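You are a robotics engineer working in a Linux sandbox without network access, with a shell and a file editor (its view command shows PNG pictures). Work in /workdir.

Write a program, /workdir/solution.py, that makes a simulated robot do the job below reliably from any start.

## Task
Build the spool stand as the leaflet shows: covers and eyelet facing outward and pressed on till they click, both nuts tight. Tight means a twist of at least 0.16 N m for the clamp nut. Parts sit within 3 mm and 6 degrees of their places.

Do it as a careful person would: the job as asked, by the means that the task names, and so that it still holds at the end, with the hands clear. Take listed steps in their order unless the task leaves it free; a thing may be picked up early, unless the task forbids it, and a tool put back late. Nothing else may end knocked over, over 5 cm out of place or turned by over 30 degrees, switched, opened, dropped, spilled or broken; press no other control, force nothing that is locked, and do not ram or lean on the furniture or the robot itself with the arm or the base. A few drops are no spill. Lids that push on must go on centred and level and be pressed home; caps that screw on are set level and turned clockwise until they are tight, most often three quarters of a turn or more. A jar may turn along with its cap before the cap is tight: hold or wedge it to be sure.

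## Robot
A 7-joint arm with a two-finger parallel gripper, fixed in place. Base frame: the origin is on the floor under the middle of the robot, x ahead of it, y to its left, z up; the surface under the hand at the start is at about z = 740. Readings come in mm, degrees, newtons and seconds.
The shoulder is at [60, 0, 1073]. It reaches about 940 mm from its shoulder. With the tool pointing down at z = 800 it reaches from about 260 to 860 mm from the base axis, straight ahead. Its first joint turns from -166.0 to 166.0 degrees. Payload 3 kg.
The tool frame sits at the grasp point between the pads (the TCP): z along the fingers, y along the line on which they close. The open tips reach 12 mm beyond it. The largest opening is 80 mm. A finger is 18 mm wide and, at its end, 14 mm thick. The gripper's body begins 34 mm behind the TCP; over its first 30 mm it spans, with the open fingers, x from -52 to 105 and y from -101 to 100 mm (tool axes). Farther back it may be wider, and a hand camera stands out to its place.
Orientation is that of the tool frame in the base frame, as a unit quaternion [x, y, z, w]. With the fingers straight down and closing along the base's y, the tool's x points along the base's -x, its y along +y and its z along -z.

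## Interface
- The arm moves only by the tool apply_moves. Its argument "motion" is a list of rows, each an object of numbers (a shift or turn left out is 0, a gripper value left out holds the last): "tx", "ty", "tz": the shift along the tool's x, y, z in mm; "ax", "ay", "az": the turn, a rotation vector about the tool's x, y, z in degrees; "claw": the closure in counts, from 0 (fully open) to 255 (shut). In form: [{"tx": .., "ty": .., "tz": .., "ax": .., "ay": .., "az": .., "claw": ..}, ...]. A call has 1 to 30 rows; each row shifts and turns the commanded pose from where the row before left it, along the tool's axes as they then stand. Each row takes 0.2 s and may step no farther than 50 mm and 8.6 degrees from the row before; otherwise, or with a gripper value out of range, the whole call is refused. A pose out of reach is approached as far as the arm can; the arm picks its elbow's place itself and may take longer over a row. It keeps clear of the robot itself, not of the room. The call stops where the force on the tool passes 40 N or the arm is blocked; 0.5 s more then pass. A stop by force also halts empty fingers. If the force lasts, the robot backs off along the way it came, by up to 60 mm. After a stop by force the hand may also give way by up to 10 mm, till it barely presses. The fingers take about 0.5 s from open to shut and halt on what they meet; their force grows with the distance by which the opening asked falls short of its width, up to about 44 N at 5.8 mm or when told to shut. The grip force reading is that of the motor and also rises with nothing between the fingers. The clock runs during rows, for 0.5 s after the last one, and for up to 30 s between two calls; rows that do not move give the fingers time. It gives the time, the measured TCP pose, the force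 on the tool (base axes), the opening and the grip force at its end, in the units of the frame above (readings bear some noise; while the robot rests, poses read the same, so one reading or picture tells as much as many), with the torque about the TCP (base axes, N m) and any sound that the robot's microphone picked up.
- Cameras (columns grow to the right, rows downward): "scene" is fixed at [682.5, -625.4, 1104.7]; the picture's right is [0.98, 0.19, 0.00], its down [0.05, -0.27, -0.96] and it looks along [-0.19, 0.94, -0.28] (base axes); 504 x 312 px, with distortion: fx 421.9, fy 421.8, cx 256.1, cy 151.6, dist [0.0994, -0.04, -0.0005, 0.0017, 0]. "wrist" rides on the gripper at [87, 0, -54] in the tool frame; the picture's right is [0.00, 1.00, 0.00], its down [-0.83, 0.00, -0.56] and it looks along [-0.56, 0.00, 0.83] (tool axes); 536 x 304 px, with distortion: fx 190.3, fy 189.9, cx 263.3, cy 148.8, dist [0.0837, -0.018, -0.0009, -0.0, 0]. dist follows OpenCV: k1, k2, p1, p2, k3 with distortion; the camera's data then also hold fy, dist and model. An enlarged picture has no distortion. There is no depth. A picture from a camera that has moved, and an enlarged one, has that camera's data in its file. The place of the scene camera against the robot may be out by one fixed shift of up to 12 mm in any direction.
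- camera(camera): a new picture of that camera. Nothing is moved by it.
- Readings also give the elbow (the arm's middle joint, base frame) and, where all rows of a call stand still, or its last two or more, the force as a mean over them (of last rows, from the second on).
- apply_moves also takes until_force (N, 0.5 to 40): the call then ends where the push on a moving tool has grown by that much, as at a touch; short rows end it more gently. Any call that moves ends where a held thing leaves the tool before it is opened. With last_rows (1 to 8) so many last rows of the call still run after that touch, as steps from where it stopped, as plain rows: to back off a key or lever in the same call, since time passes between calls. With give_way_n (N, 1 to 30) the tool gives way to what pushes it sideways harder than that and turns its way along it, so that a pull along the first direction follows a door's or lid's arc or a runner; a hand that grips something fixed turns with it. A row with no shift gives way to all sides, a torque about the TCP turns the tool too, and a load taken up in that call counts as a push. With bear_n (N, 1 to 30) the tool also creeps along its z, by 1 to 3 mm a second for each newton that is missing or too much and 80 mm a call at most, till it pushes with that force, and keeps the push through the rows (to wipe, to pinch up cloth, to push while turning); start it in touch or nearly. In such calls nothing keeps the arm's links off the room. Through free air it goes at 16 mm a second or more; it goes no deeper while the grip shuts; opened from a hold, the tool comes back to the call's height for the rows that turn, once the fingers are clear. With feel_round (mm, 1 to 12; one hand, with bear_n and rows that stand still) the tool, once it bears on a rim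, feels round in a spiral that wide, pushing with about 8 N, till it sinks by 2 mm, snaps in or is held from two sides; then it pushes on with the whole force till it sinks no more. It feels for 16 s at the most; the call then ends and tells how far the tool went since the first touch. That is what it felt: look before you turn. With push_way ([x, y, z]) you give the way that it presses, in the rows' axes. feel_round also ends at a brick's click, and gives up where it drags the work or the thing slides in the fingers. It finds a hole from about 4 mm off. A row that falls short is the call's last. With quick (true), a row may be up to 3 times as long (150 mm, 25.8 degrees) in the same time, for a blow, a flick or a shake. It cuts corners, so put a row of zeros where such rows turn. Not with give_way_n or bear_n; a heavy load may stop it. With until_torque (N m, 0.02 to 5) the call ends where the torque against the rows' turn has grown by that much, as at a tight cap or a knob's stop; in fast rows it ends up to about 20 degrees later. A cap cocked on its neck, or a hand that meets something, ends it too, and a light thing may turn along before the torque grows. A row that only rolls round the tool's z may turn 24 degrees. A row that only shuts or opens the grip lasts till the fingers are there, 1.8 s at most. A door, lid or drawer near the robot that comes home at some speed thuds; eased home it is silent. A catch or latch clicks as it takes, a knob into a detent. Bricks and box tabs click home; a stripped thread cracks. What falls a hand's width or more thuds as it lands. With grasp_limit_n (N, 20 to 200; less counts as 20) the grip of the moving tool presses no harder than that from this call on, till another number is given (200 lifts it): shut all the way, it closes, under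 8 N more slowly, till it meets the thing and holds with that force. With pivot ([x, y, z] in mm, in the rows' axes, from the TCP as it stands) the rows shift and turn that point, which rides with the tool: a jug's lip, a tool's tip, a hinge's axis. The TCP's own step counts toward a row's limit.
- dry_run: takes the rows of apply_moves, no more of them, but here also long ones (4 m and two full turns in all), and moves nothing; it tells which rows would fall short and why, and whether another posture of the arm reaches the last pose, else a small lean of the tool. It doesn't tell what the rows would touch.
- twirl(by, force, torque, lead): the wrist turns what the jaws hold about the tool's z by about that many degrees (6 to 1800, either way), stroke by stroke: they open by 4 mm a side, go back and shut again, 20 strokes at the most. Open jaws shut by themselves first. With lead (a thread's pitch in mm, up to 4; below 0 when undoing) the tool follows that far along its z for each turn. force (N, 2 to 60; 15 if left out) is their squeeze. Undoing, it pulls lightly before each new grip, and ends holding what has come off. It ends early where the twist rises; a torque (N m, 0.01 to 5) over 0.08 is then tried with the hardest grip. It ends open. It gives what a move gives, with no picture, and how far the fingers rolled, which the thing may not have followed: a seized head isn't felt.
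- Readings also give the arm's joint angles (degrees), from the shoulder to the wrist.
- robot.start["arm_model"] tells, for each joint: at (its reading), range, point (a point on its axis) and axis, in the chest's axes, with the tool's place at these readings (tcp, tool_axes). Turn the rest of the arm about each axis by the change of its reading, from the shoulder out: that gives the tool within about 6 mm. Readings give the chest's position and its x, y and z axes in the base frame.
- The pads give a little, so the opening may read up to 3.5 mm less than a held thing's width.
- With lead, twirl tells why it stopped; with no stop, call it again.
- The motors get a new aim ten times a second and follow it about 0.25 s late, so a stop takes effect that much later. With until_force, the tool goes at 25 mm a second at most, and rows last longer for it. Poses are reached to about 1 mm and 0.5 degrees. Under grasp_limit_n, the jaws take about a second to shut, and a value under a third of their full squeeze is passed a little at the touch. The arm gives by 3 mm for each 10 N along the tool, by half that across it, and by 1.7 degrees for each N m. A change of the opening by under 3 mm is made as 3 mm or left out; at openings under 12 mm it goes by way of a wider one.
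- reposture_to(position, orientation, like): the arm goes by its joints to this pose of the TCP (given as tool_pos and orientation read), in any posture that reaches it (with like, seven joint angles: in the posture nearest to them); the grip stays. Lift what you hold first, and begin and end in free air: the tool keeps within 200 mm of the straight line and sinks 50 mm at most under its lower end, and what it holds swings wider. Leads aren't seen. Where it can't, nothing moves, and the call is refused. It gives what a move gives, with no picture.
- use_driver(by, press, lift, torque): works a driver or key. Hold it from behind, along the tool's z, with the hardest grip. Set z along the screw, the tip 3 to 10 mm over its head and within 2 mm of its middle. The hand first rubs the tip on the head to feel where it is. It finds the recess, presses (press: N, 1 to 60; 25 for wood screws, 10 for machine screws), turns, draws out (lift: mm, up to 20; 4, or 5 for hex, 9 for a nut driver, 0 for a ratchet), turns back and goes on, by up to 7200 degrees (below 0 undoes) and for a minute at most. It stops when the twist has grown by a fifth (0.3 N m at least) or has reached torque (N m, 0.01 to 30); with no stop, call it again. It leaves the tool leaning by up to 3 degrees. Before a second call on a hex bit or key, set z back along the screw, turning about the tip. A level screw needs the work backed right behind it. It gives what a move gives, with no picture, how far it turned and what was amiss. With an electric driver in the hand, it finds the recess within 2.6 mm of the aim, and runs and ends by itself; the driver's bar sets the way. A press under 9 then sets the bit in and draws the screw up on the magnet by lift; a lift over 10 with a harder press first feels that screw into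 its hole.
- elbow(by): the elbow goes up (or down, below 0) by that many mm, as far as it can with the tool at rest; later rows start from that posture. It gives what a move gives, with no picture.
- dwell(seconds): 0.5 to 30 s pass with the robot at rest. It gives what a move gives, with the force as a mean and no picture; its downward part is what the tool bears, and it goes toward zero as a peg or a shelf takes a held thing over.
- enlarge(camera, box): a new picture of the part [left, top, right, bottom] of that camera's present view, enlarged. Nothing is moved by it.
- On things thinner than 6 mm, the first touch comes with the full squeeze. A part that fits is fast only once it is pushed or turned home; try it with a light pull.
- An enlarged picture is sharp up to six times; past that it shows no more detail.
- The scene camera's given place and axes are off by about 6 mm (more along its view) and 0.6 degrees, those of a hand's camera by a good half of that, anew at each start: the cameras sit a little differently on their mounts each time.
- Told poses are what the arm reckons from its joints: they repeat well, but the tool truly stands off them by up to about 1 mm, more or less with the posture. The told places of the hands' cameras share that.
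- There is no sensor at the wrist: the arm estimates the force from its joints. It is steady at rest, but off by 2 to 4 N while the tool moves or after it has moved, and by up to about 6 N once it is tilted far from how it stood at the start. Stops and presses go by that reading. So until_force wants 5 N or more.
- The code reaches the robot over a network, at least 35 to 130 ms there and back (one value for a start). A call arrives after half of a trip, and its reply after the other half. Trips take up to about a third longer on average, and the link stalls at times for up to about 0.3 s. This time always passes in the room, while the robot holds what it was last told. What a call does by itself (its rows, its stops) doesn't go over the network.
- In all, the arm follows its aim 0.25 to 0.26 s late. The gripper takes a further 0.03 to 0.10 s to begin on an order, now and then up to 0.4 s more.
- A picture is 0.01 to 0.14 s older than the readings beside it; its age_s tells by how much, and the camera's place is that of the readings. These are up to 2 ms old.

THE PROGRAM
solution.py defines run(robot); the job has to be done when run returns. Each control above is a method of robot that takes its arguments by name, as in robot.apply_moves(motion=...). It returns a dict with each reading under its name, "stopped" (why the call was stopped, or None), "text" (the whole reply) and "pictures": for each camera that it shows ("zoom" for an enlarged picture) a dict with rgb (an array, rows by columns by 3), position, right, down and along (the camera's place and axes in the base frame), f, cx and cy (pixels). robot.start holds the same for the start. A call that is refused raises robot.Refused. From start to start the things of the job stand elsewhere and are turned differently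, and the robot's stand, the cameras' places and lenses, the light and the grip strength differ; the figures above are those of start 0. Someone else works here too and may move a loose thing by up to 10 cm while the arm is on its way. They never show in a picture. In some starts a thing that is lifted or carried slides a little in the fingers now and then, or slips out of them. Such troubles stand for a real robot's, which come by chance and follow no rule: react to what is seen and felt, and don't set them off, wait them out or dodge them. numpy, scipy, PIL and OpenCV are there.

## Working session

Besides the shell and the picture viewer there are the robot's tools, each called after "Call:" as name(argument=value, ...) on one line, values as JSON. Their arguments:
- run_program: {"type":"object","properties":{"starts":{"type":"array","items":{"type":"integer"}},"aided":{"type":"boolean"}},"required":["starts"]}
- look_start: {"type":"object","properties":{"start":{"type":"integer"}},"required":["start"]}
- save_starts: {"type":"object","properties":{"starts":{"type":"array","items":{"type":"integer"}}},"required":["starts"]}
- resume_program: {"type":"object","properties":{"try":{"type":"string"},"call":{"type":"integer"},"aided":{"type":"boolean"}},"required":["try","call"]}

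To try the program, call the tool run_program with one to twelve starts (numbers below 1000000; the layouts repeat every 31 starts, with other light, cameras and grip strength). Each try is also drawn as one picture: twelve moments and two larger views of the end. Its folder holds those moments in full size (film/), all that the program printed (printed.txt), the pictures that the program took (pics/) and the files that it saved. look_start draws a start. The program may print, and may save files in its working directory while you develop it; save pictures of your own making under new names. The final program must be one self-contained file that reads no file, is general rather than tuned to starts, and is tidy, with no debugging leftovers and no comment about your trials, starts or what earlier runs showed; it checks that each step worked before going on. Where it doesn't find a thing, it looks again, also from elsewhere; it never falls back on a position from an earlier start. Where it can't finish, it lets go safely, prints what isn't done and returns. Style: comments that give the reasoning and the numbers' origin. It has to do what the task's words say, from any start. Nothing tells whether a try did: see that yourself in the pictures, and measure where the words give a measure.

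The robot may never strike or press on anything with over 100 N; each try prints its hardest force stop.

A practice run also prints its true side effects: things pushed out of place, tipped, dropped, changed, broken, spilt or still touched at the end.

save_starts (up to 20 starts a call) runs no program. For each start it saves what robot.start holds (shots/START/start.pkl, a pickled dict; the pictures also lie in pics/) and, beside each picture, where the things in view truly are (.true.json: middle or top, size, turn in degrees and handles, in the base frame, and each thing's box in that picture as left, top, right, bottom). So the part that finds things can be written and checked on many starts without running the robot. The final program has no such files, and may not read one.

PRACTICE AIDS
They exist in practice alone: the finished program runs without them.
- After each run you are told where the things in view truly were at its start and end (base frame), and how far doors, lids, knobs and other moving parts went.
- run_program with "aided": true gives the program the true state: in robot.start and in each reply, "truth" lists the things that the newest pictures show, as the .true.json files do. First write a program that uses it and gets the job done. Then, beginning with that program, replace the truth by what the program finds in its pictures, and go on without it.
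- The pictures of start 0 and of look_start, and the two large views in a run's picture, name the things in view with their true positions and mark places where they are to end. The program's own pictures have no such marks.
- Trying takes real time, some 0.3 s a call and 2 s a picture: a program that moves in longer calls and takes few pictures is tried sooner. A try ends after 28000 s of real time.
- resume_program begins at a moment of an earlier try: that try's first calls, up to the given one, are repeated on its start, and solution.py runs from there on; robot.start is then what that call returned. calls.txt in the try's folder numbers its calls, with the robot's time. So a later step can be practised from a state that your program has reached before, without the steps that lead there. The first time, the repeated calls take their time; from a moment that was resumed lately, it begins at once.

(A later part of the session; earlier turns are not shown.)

View /tmp/a.png

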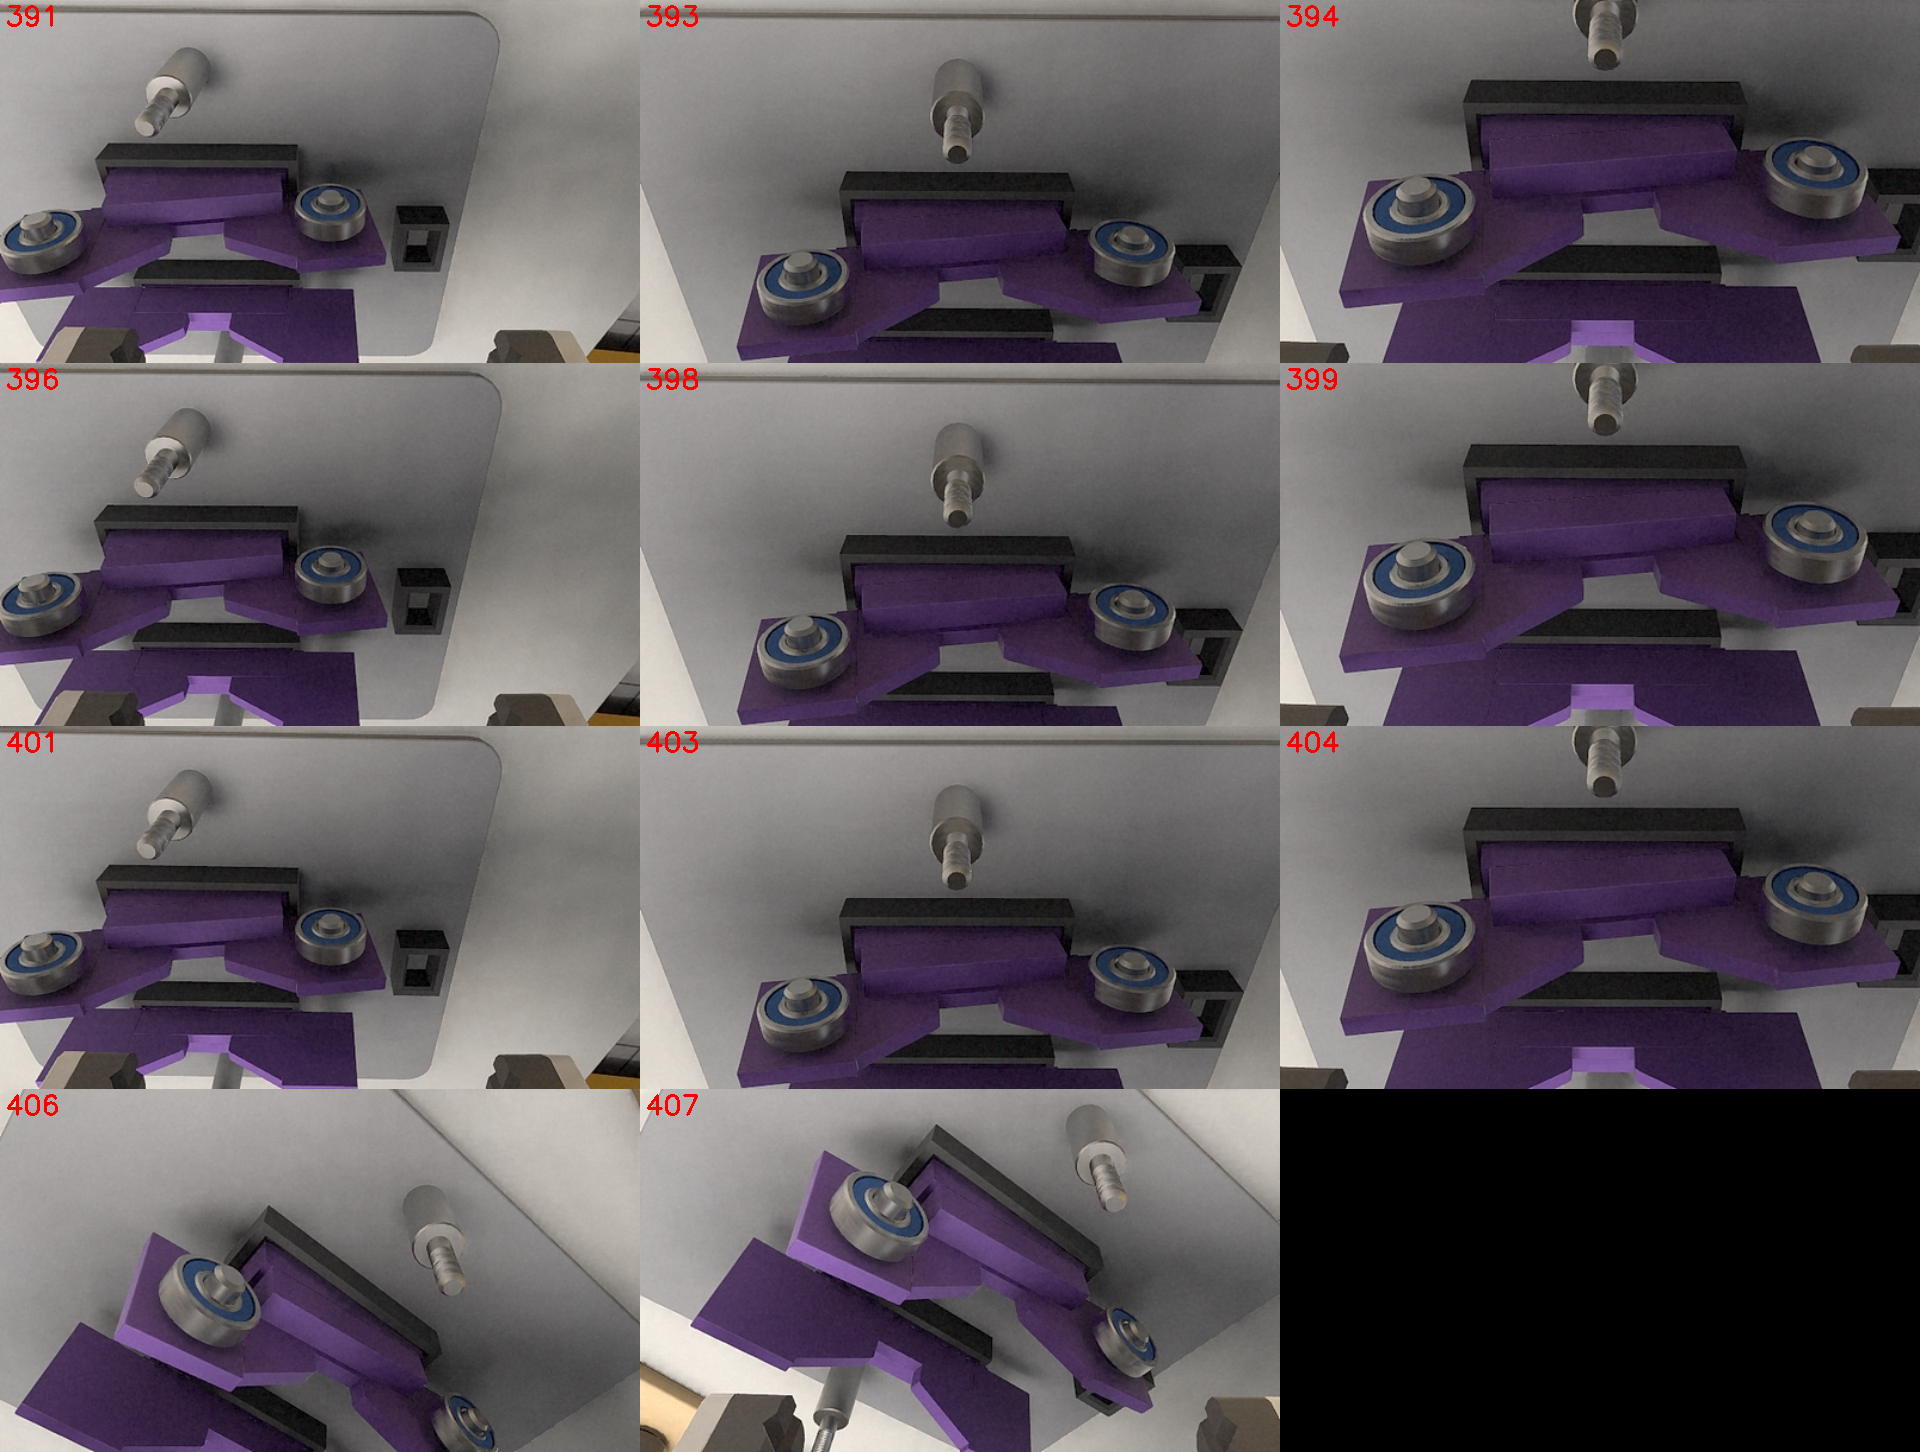

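View /tmp/b.png

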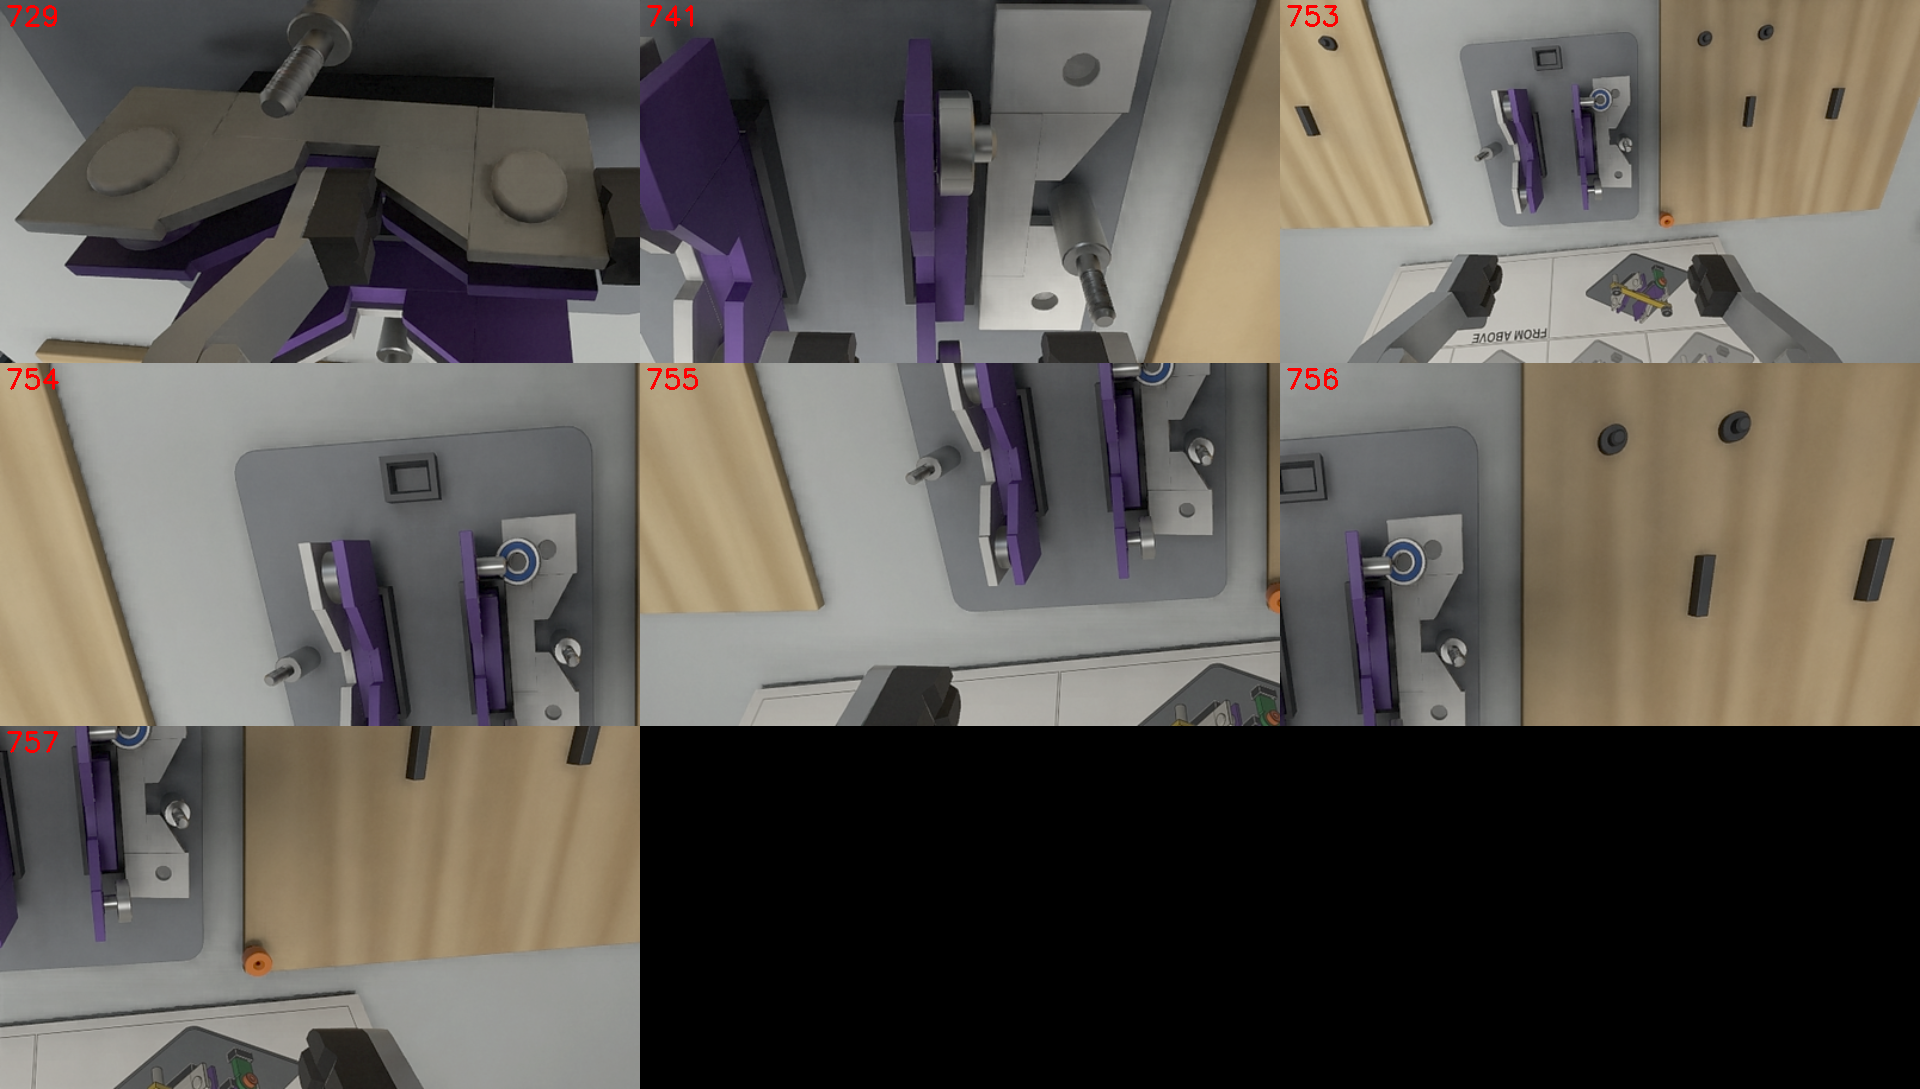

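View /tmp/c.png

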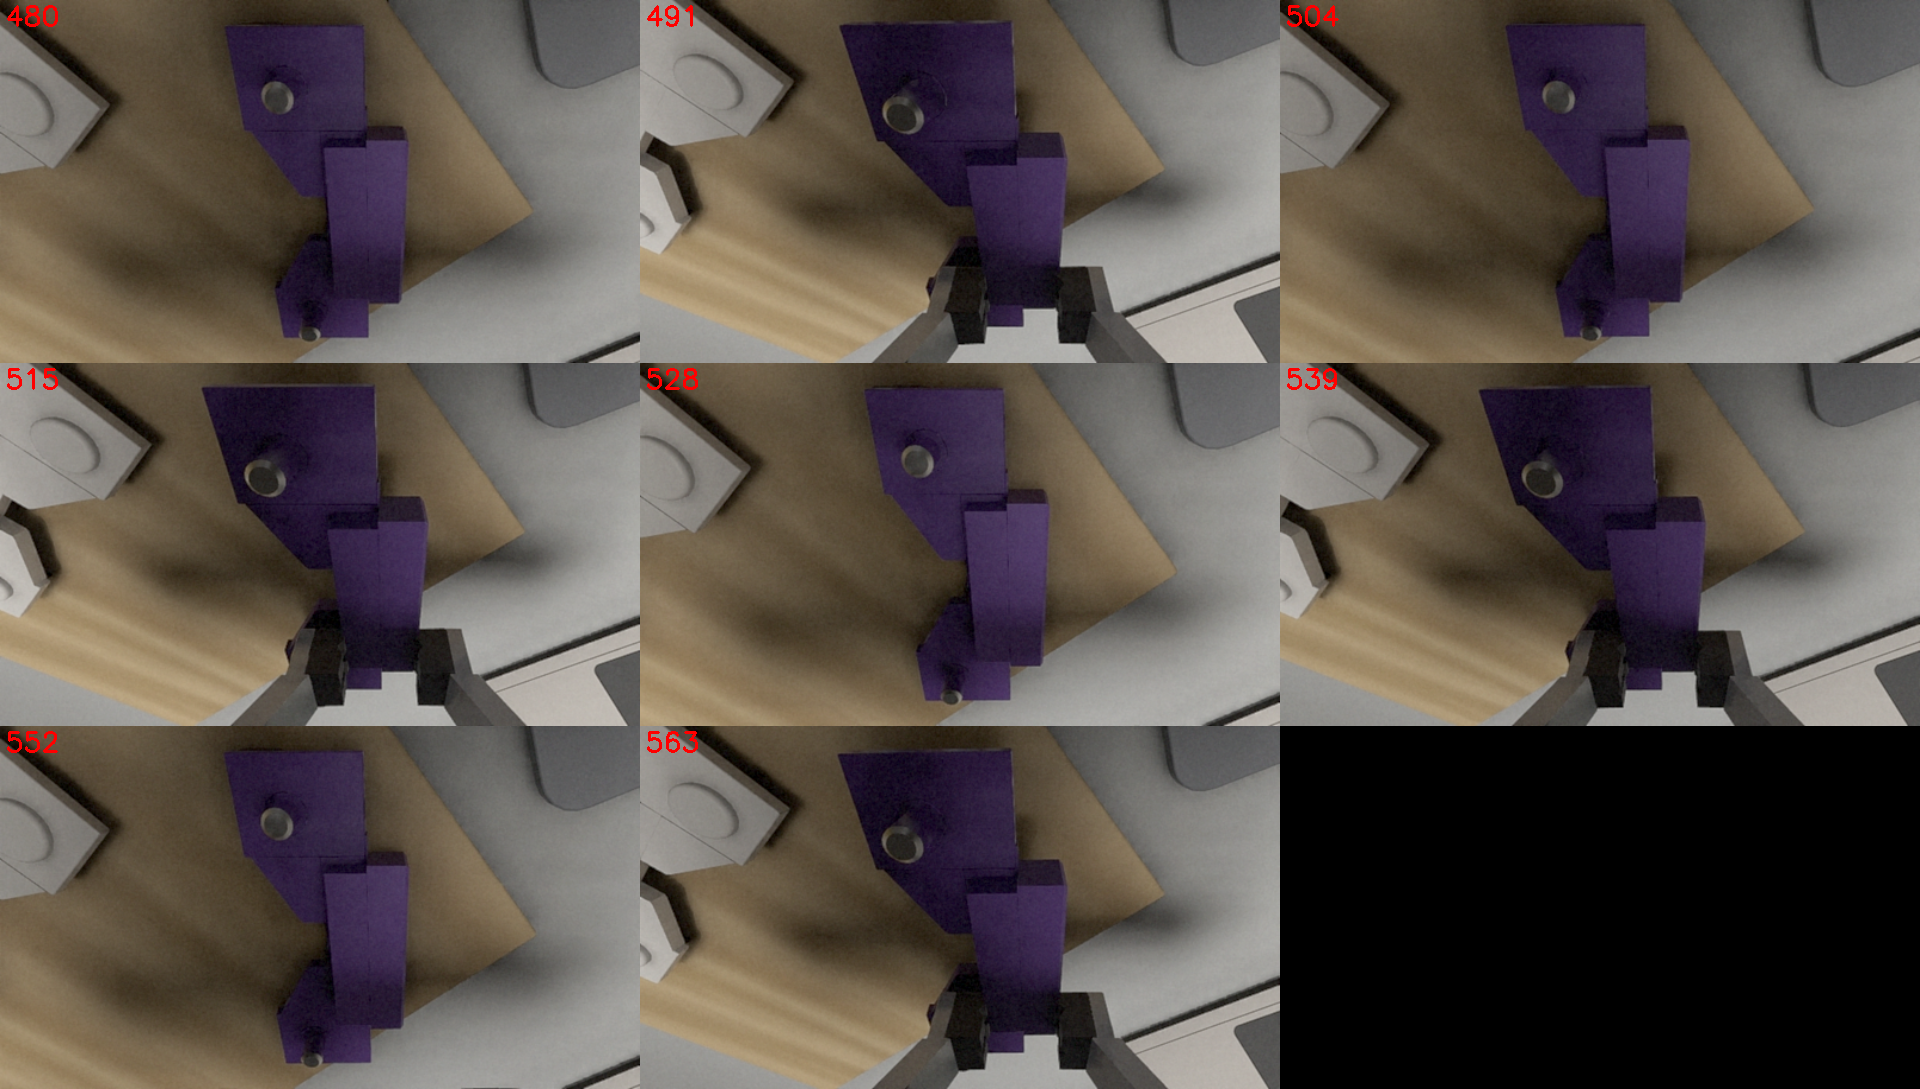

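View /tmp/d.png

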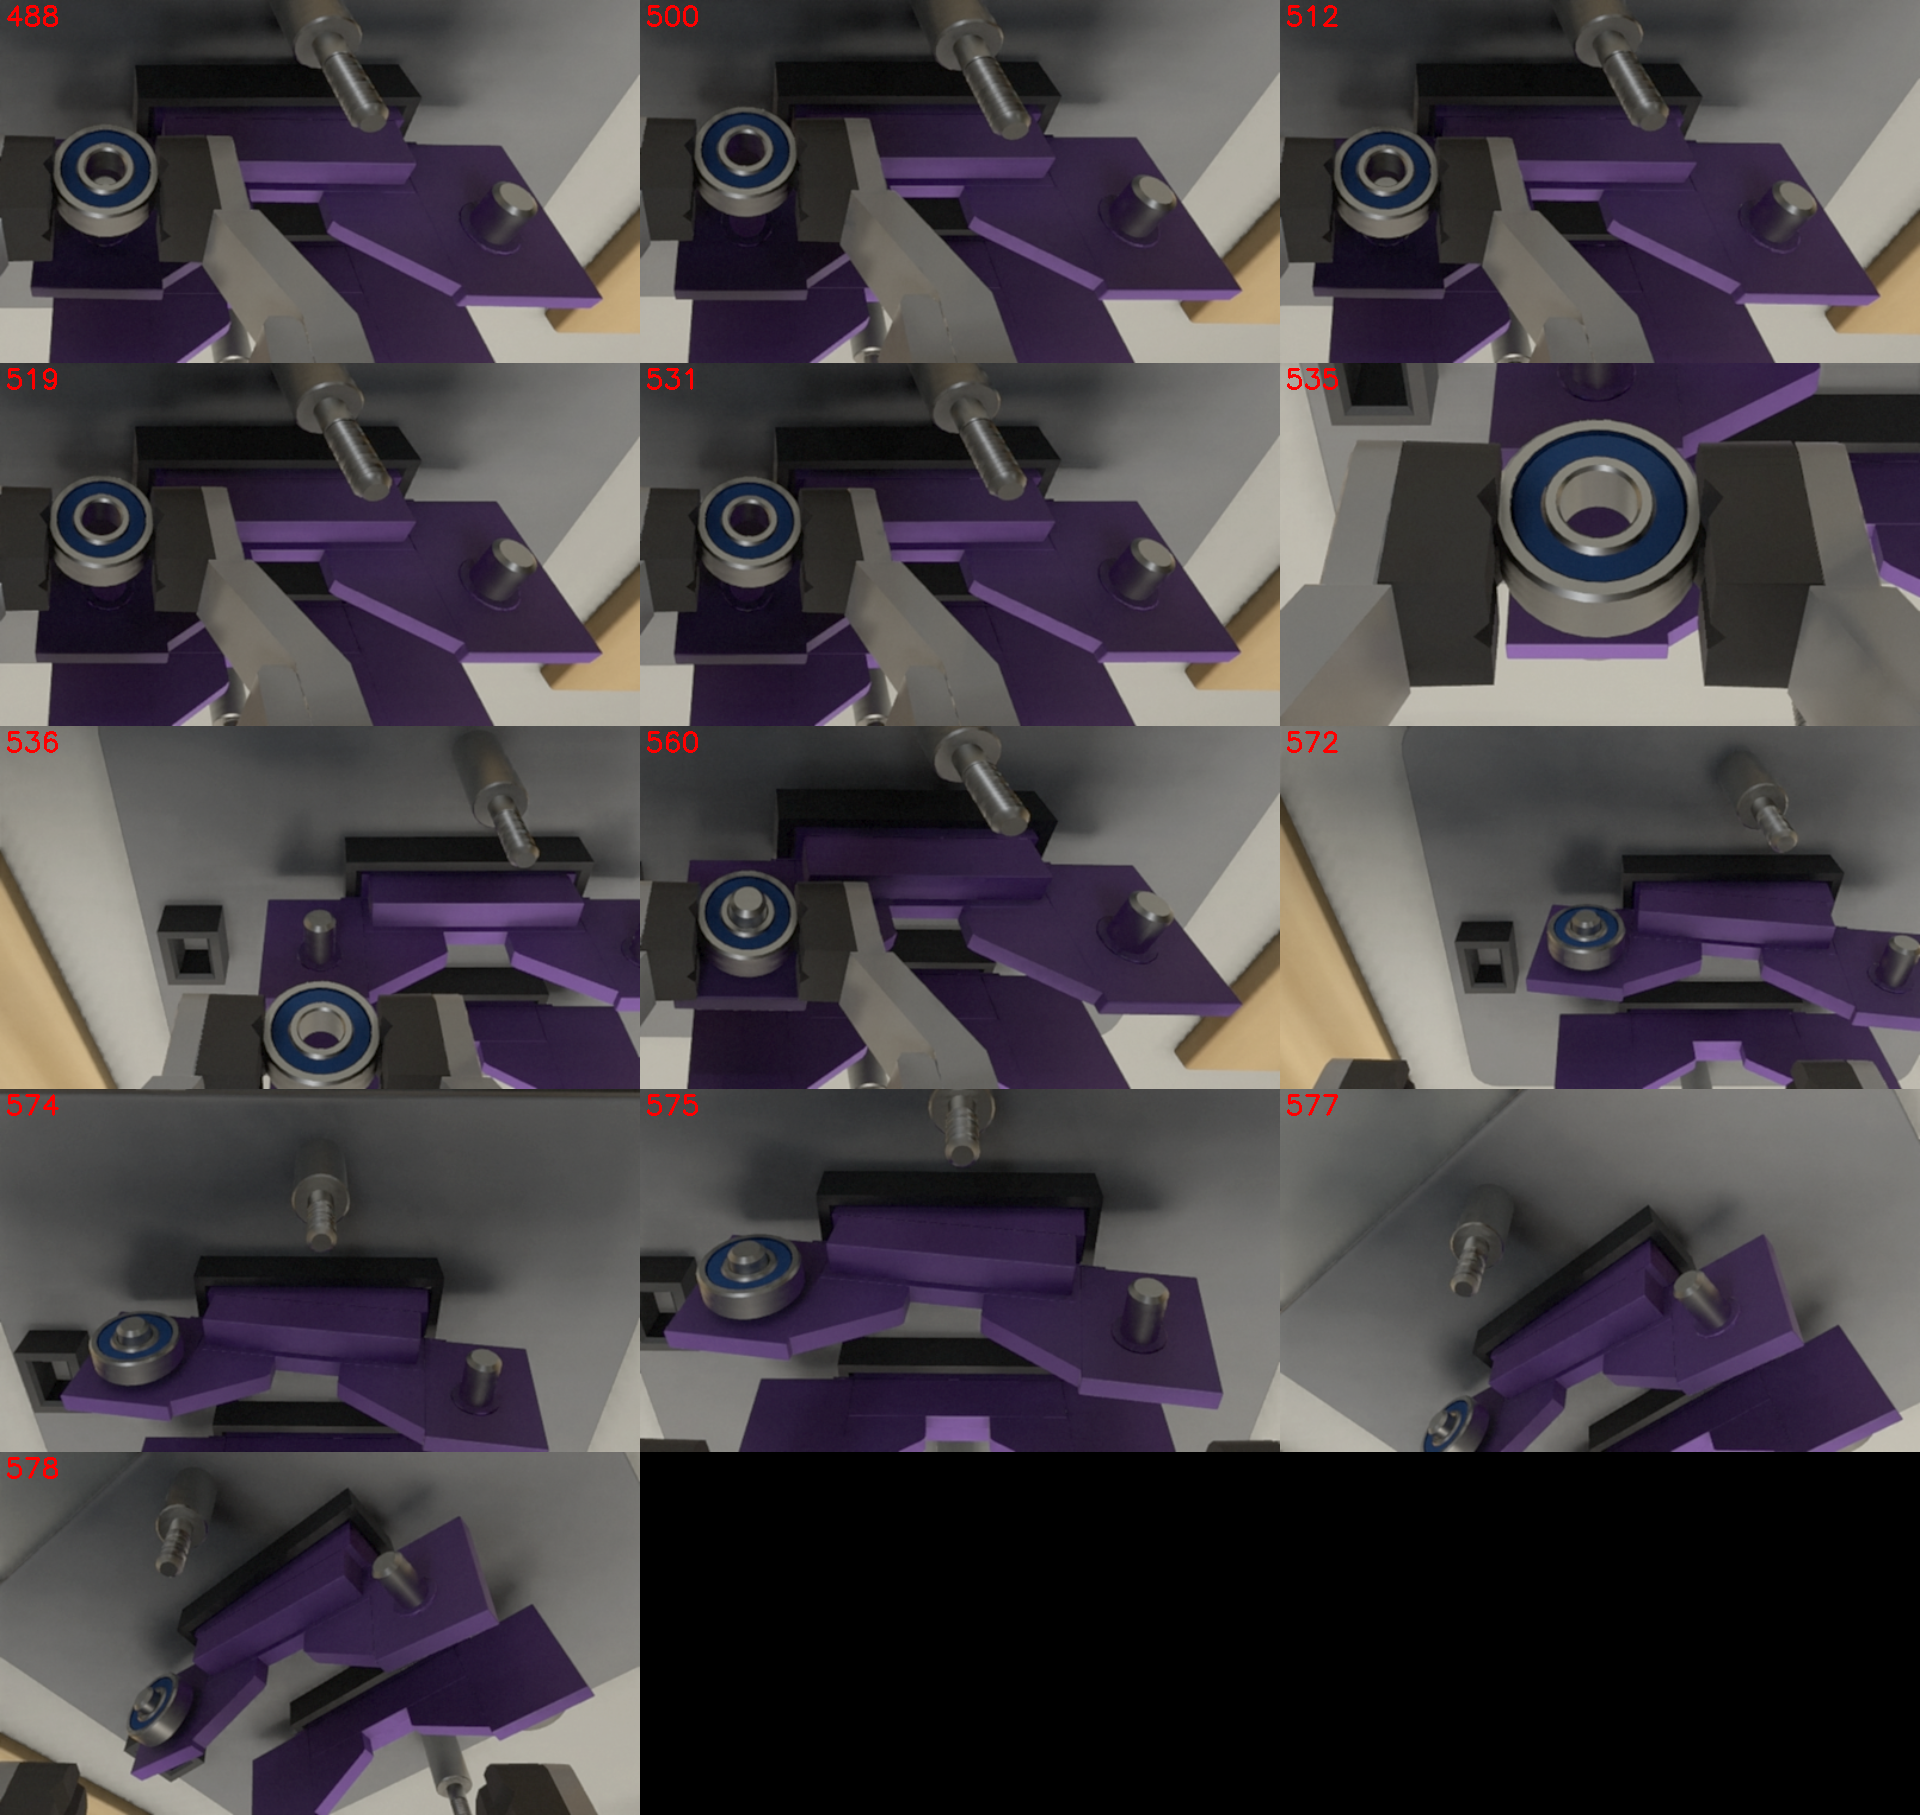

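```bash
cd /workdir; ls; ls dev; wc -l solution.py dev/[a-k]_*.py; cmp solution.py dev/final_d.py && echo same; nproc; free -g
```

```text
dev
lay.py
mont.py
pics
runs
shots
solution.py
start0
a_geom.py
b_shapes.py
bak1
bak10
bak11
bak2
bak3
bak4
bak5
bak6
bak7
bak8
bak9
build.py
c_view.py
cfg.py
d_arm.py
e1.py
e10.py
e11.py
e2.py
e3.py
e4.py
e5.py
e6.py
e7.py
e8.py
e9.py
e_find.py
ed.py
f_kinds.py
final_a.py
final_b.py
final_c.py
final_d.py
fit0.pkl
fit1.pkl
g_plan.py
h_cell.py
i_hand.py
j_job.py
k_run.py
lint.py
log.txt
mk.py
old_arm.py
p1.py
p2.py
rect.py
sheet.py
show.sh
t1.py
t10.py
t11.py
t12.py
t13.py
t14.py
t15.py
t16.py
t17.py
t18.py
t19.py
t2.py
t20.py
t21.py
t22.py
t23.py
t24.py
t25.py
t26.py
t27.py
t28.py
t29.py
t3.py
t30.py
t31.py
t32.py
t33.py
t34.py
t35.py
t36.py
t37.py
t38.py
t39.py
t4.py
t40.py
t41.py
t42.py
t43.py
t44.py
t45.py
t46.py
t47.py
t48.py
t49.py
t5.py
t50.py
t51.py
t6.py
t7.py
t8.py
t9.py
t_bench.py
t_col.py
t_dims.py
t_dims2.py
t_find.py
t_find2.py
t_find3.py
t_grasps.py
t_ik.py
t_lib.py
t_m.py
t_plan.py
t_shapes0.py
t_state.py
tr.py
trace.txt
v.sh
x0.py
x1.py
x2.py
x3.py
x4.py
x5.py
x6.py
x7.py
x8.py
x_lib.py
z_dev.py
  2622 solution.py
   192 dev/a_geom.py
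   108 dev/b_shapes.py
   199 dev/c_view.py
   163 dev/d_arm.py
   406 dev/e_find.py
   195 dev/f_kinds.py
   244 dev/g_plan.py
   492 dev/h_cell.py
   246 dev/i_hand.py
   430 dev/j_job.py
    12 dev/k_run.py
  5309 total
same
2
               total        used        free      shared  buff/cache   available
Mem:               3           0           3           0           0           3
Swap:              0           0           0
```

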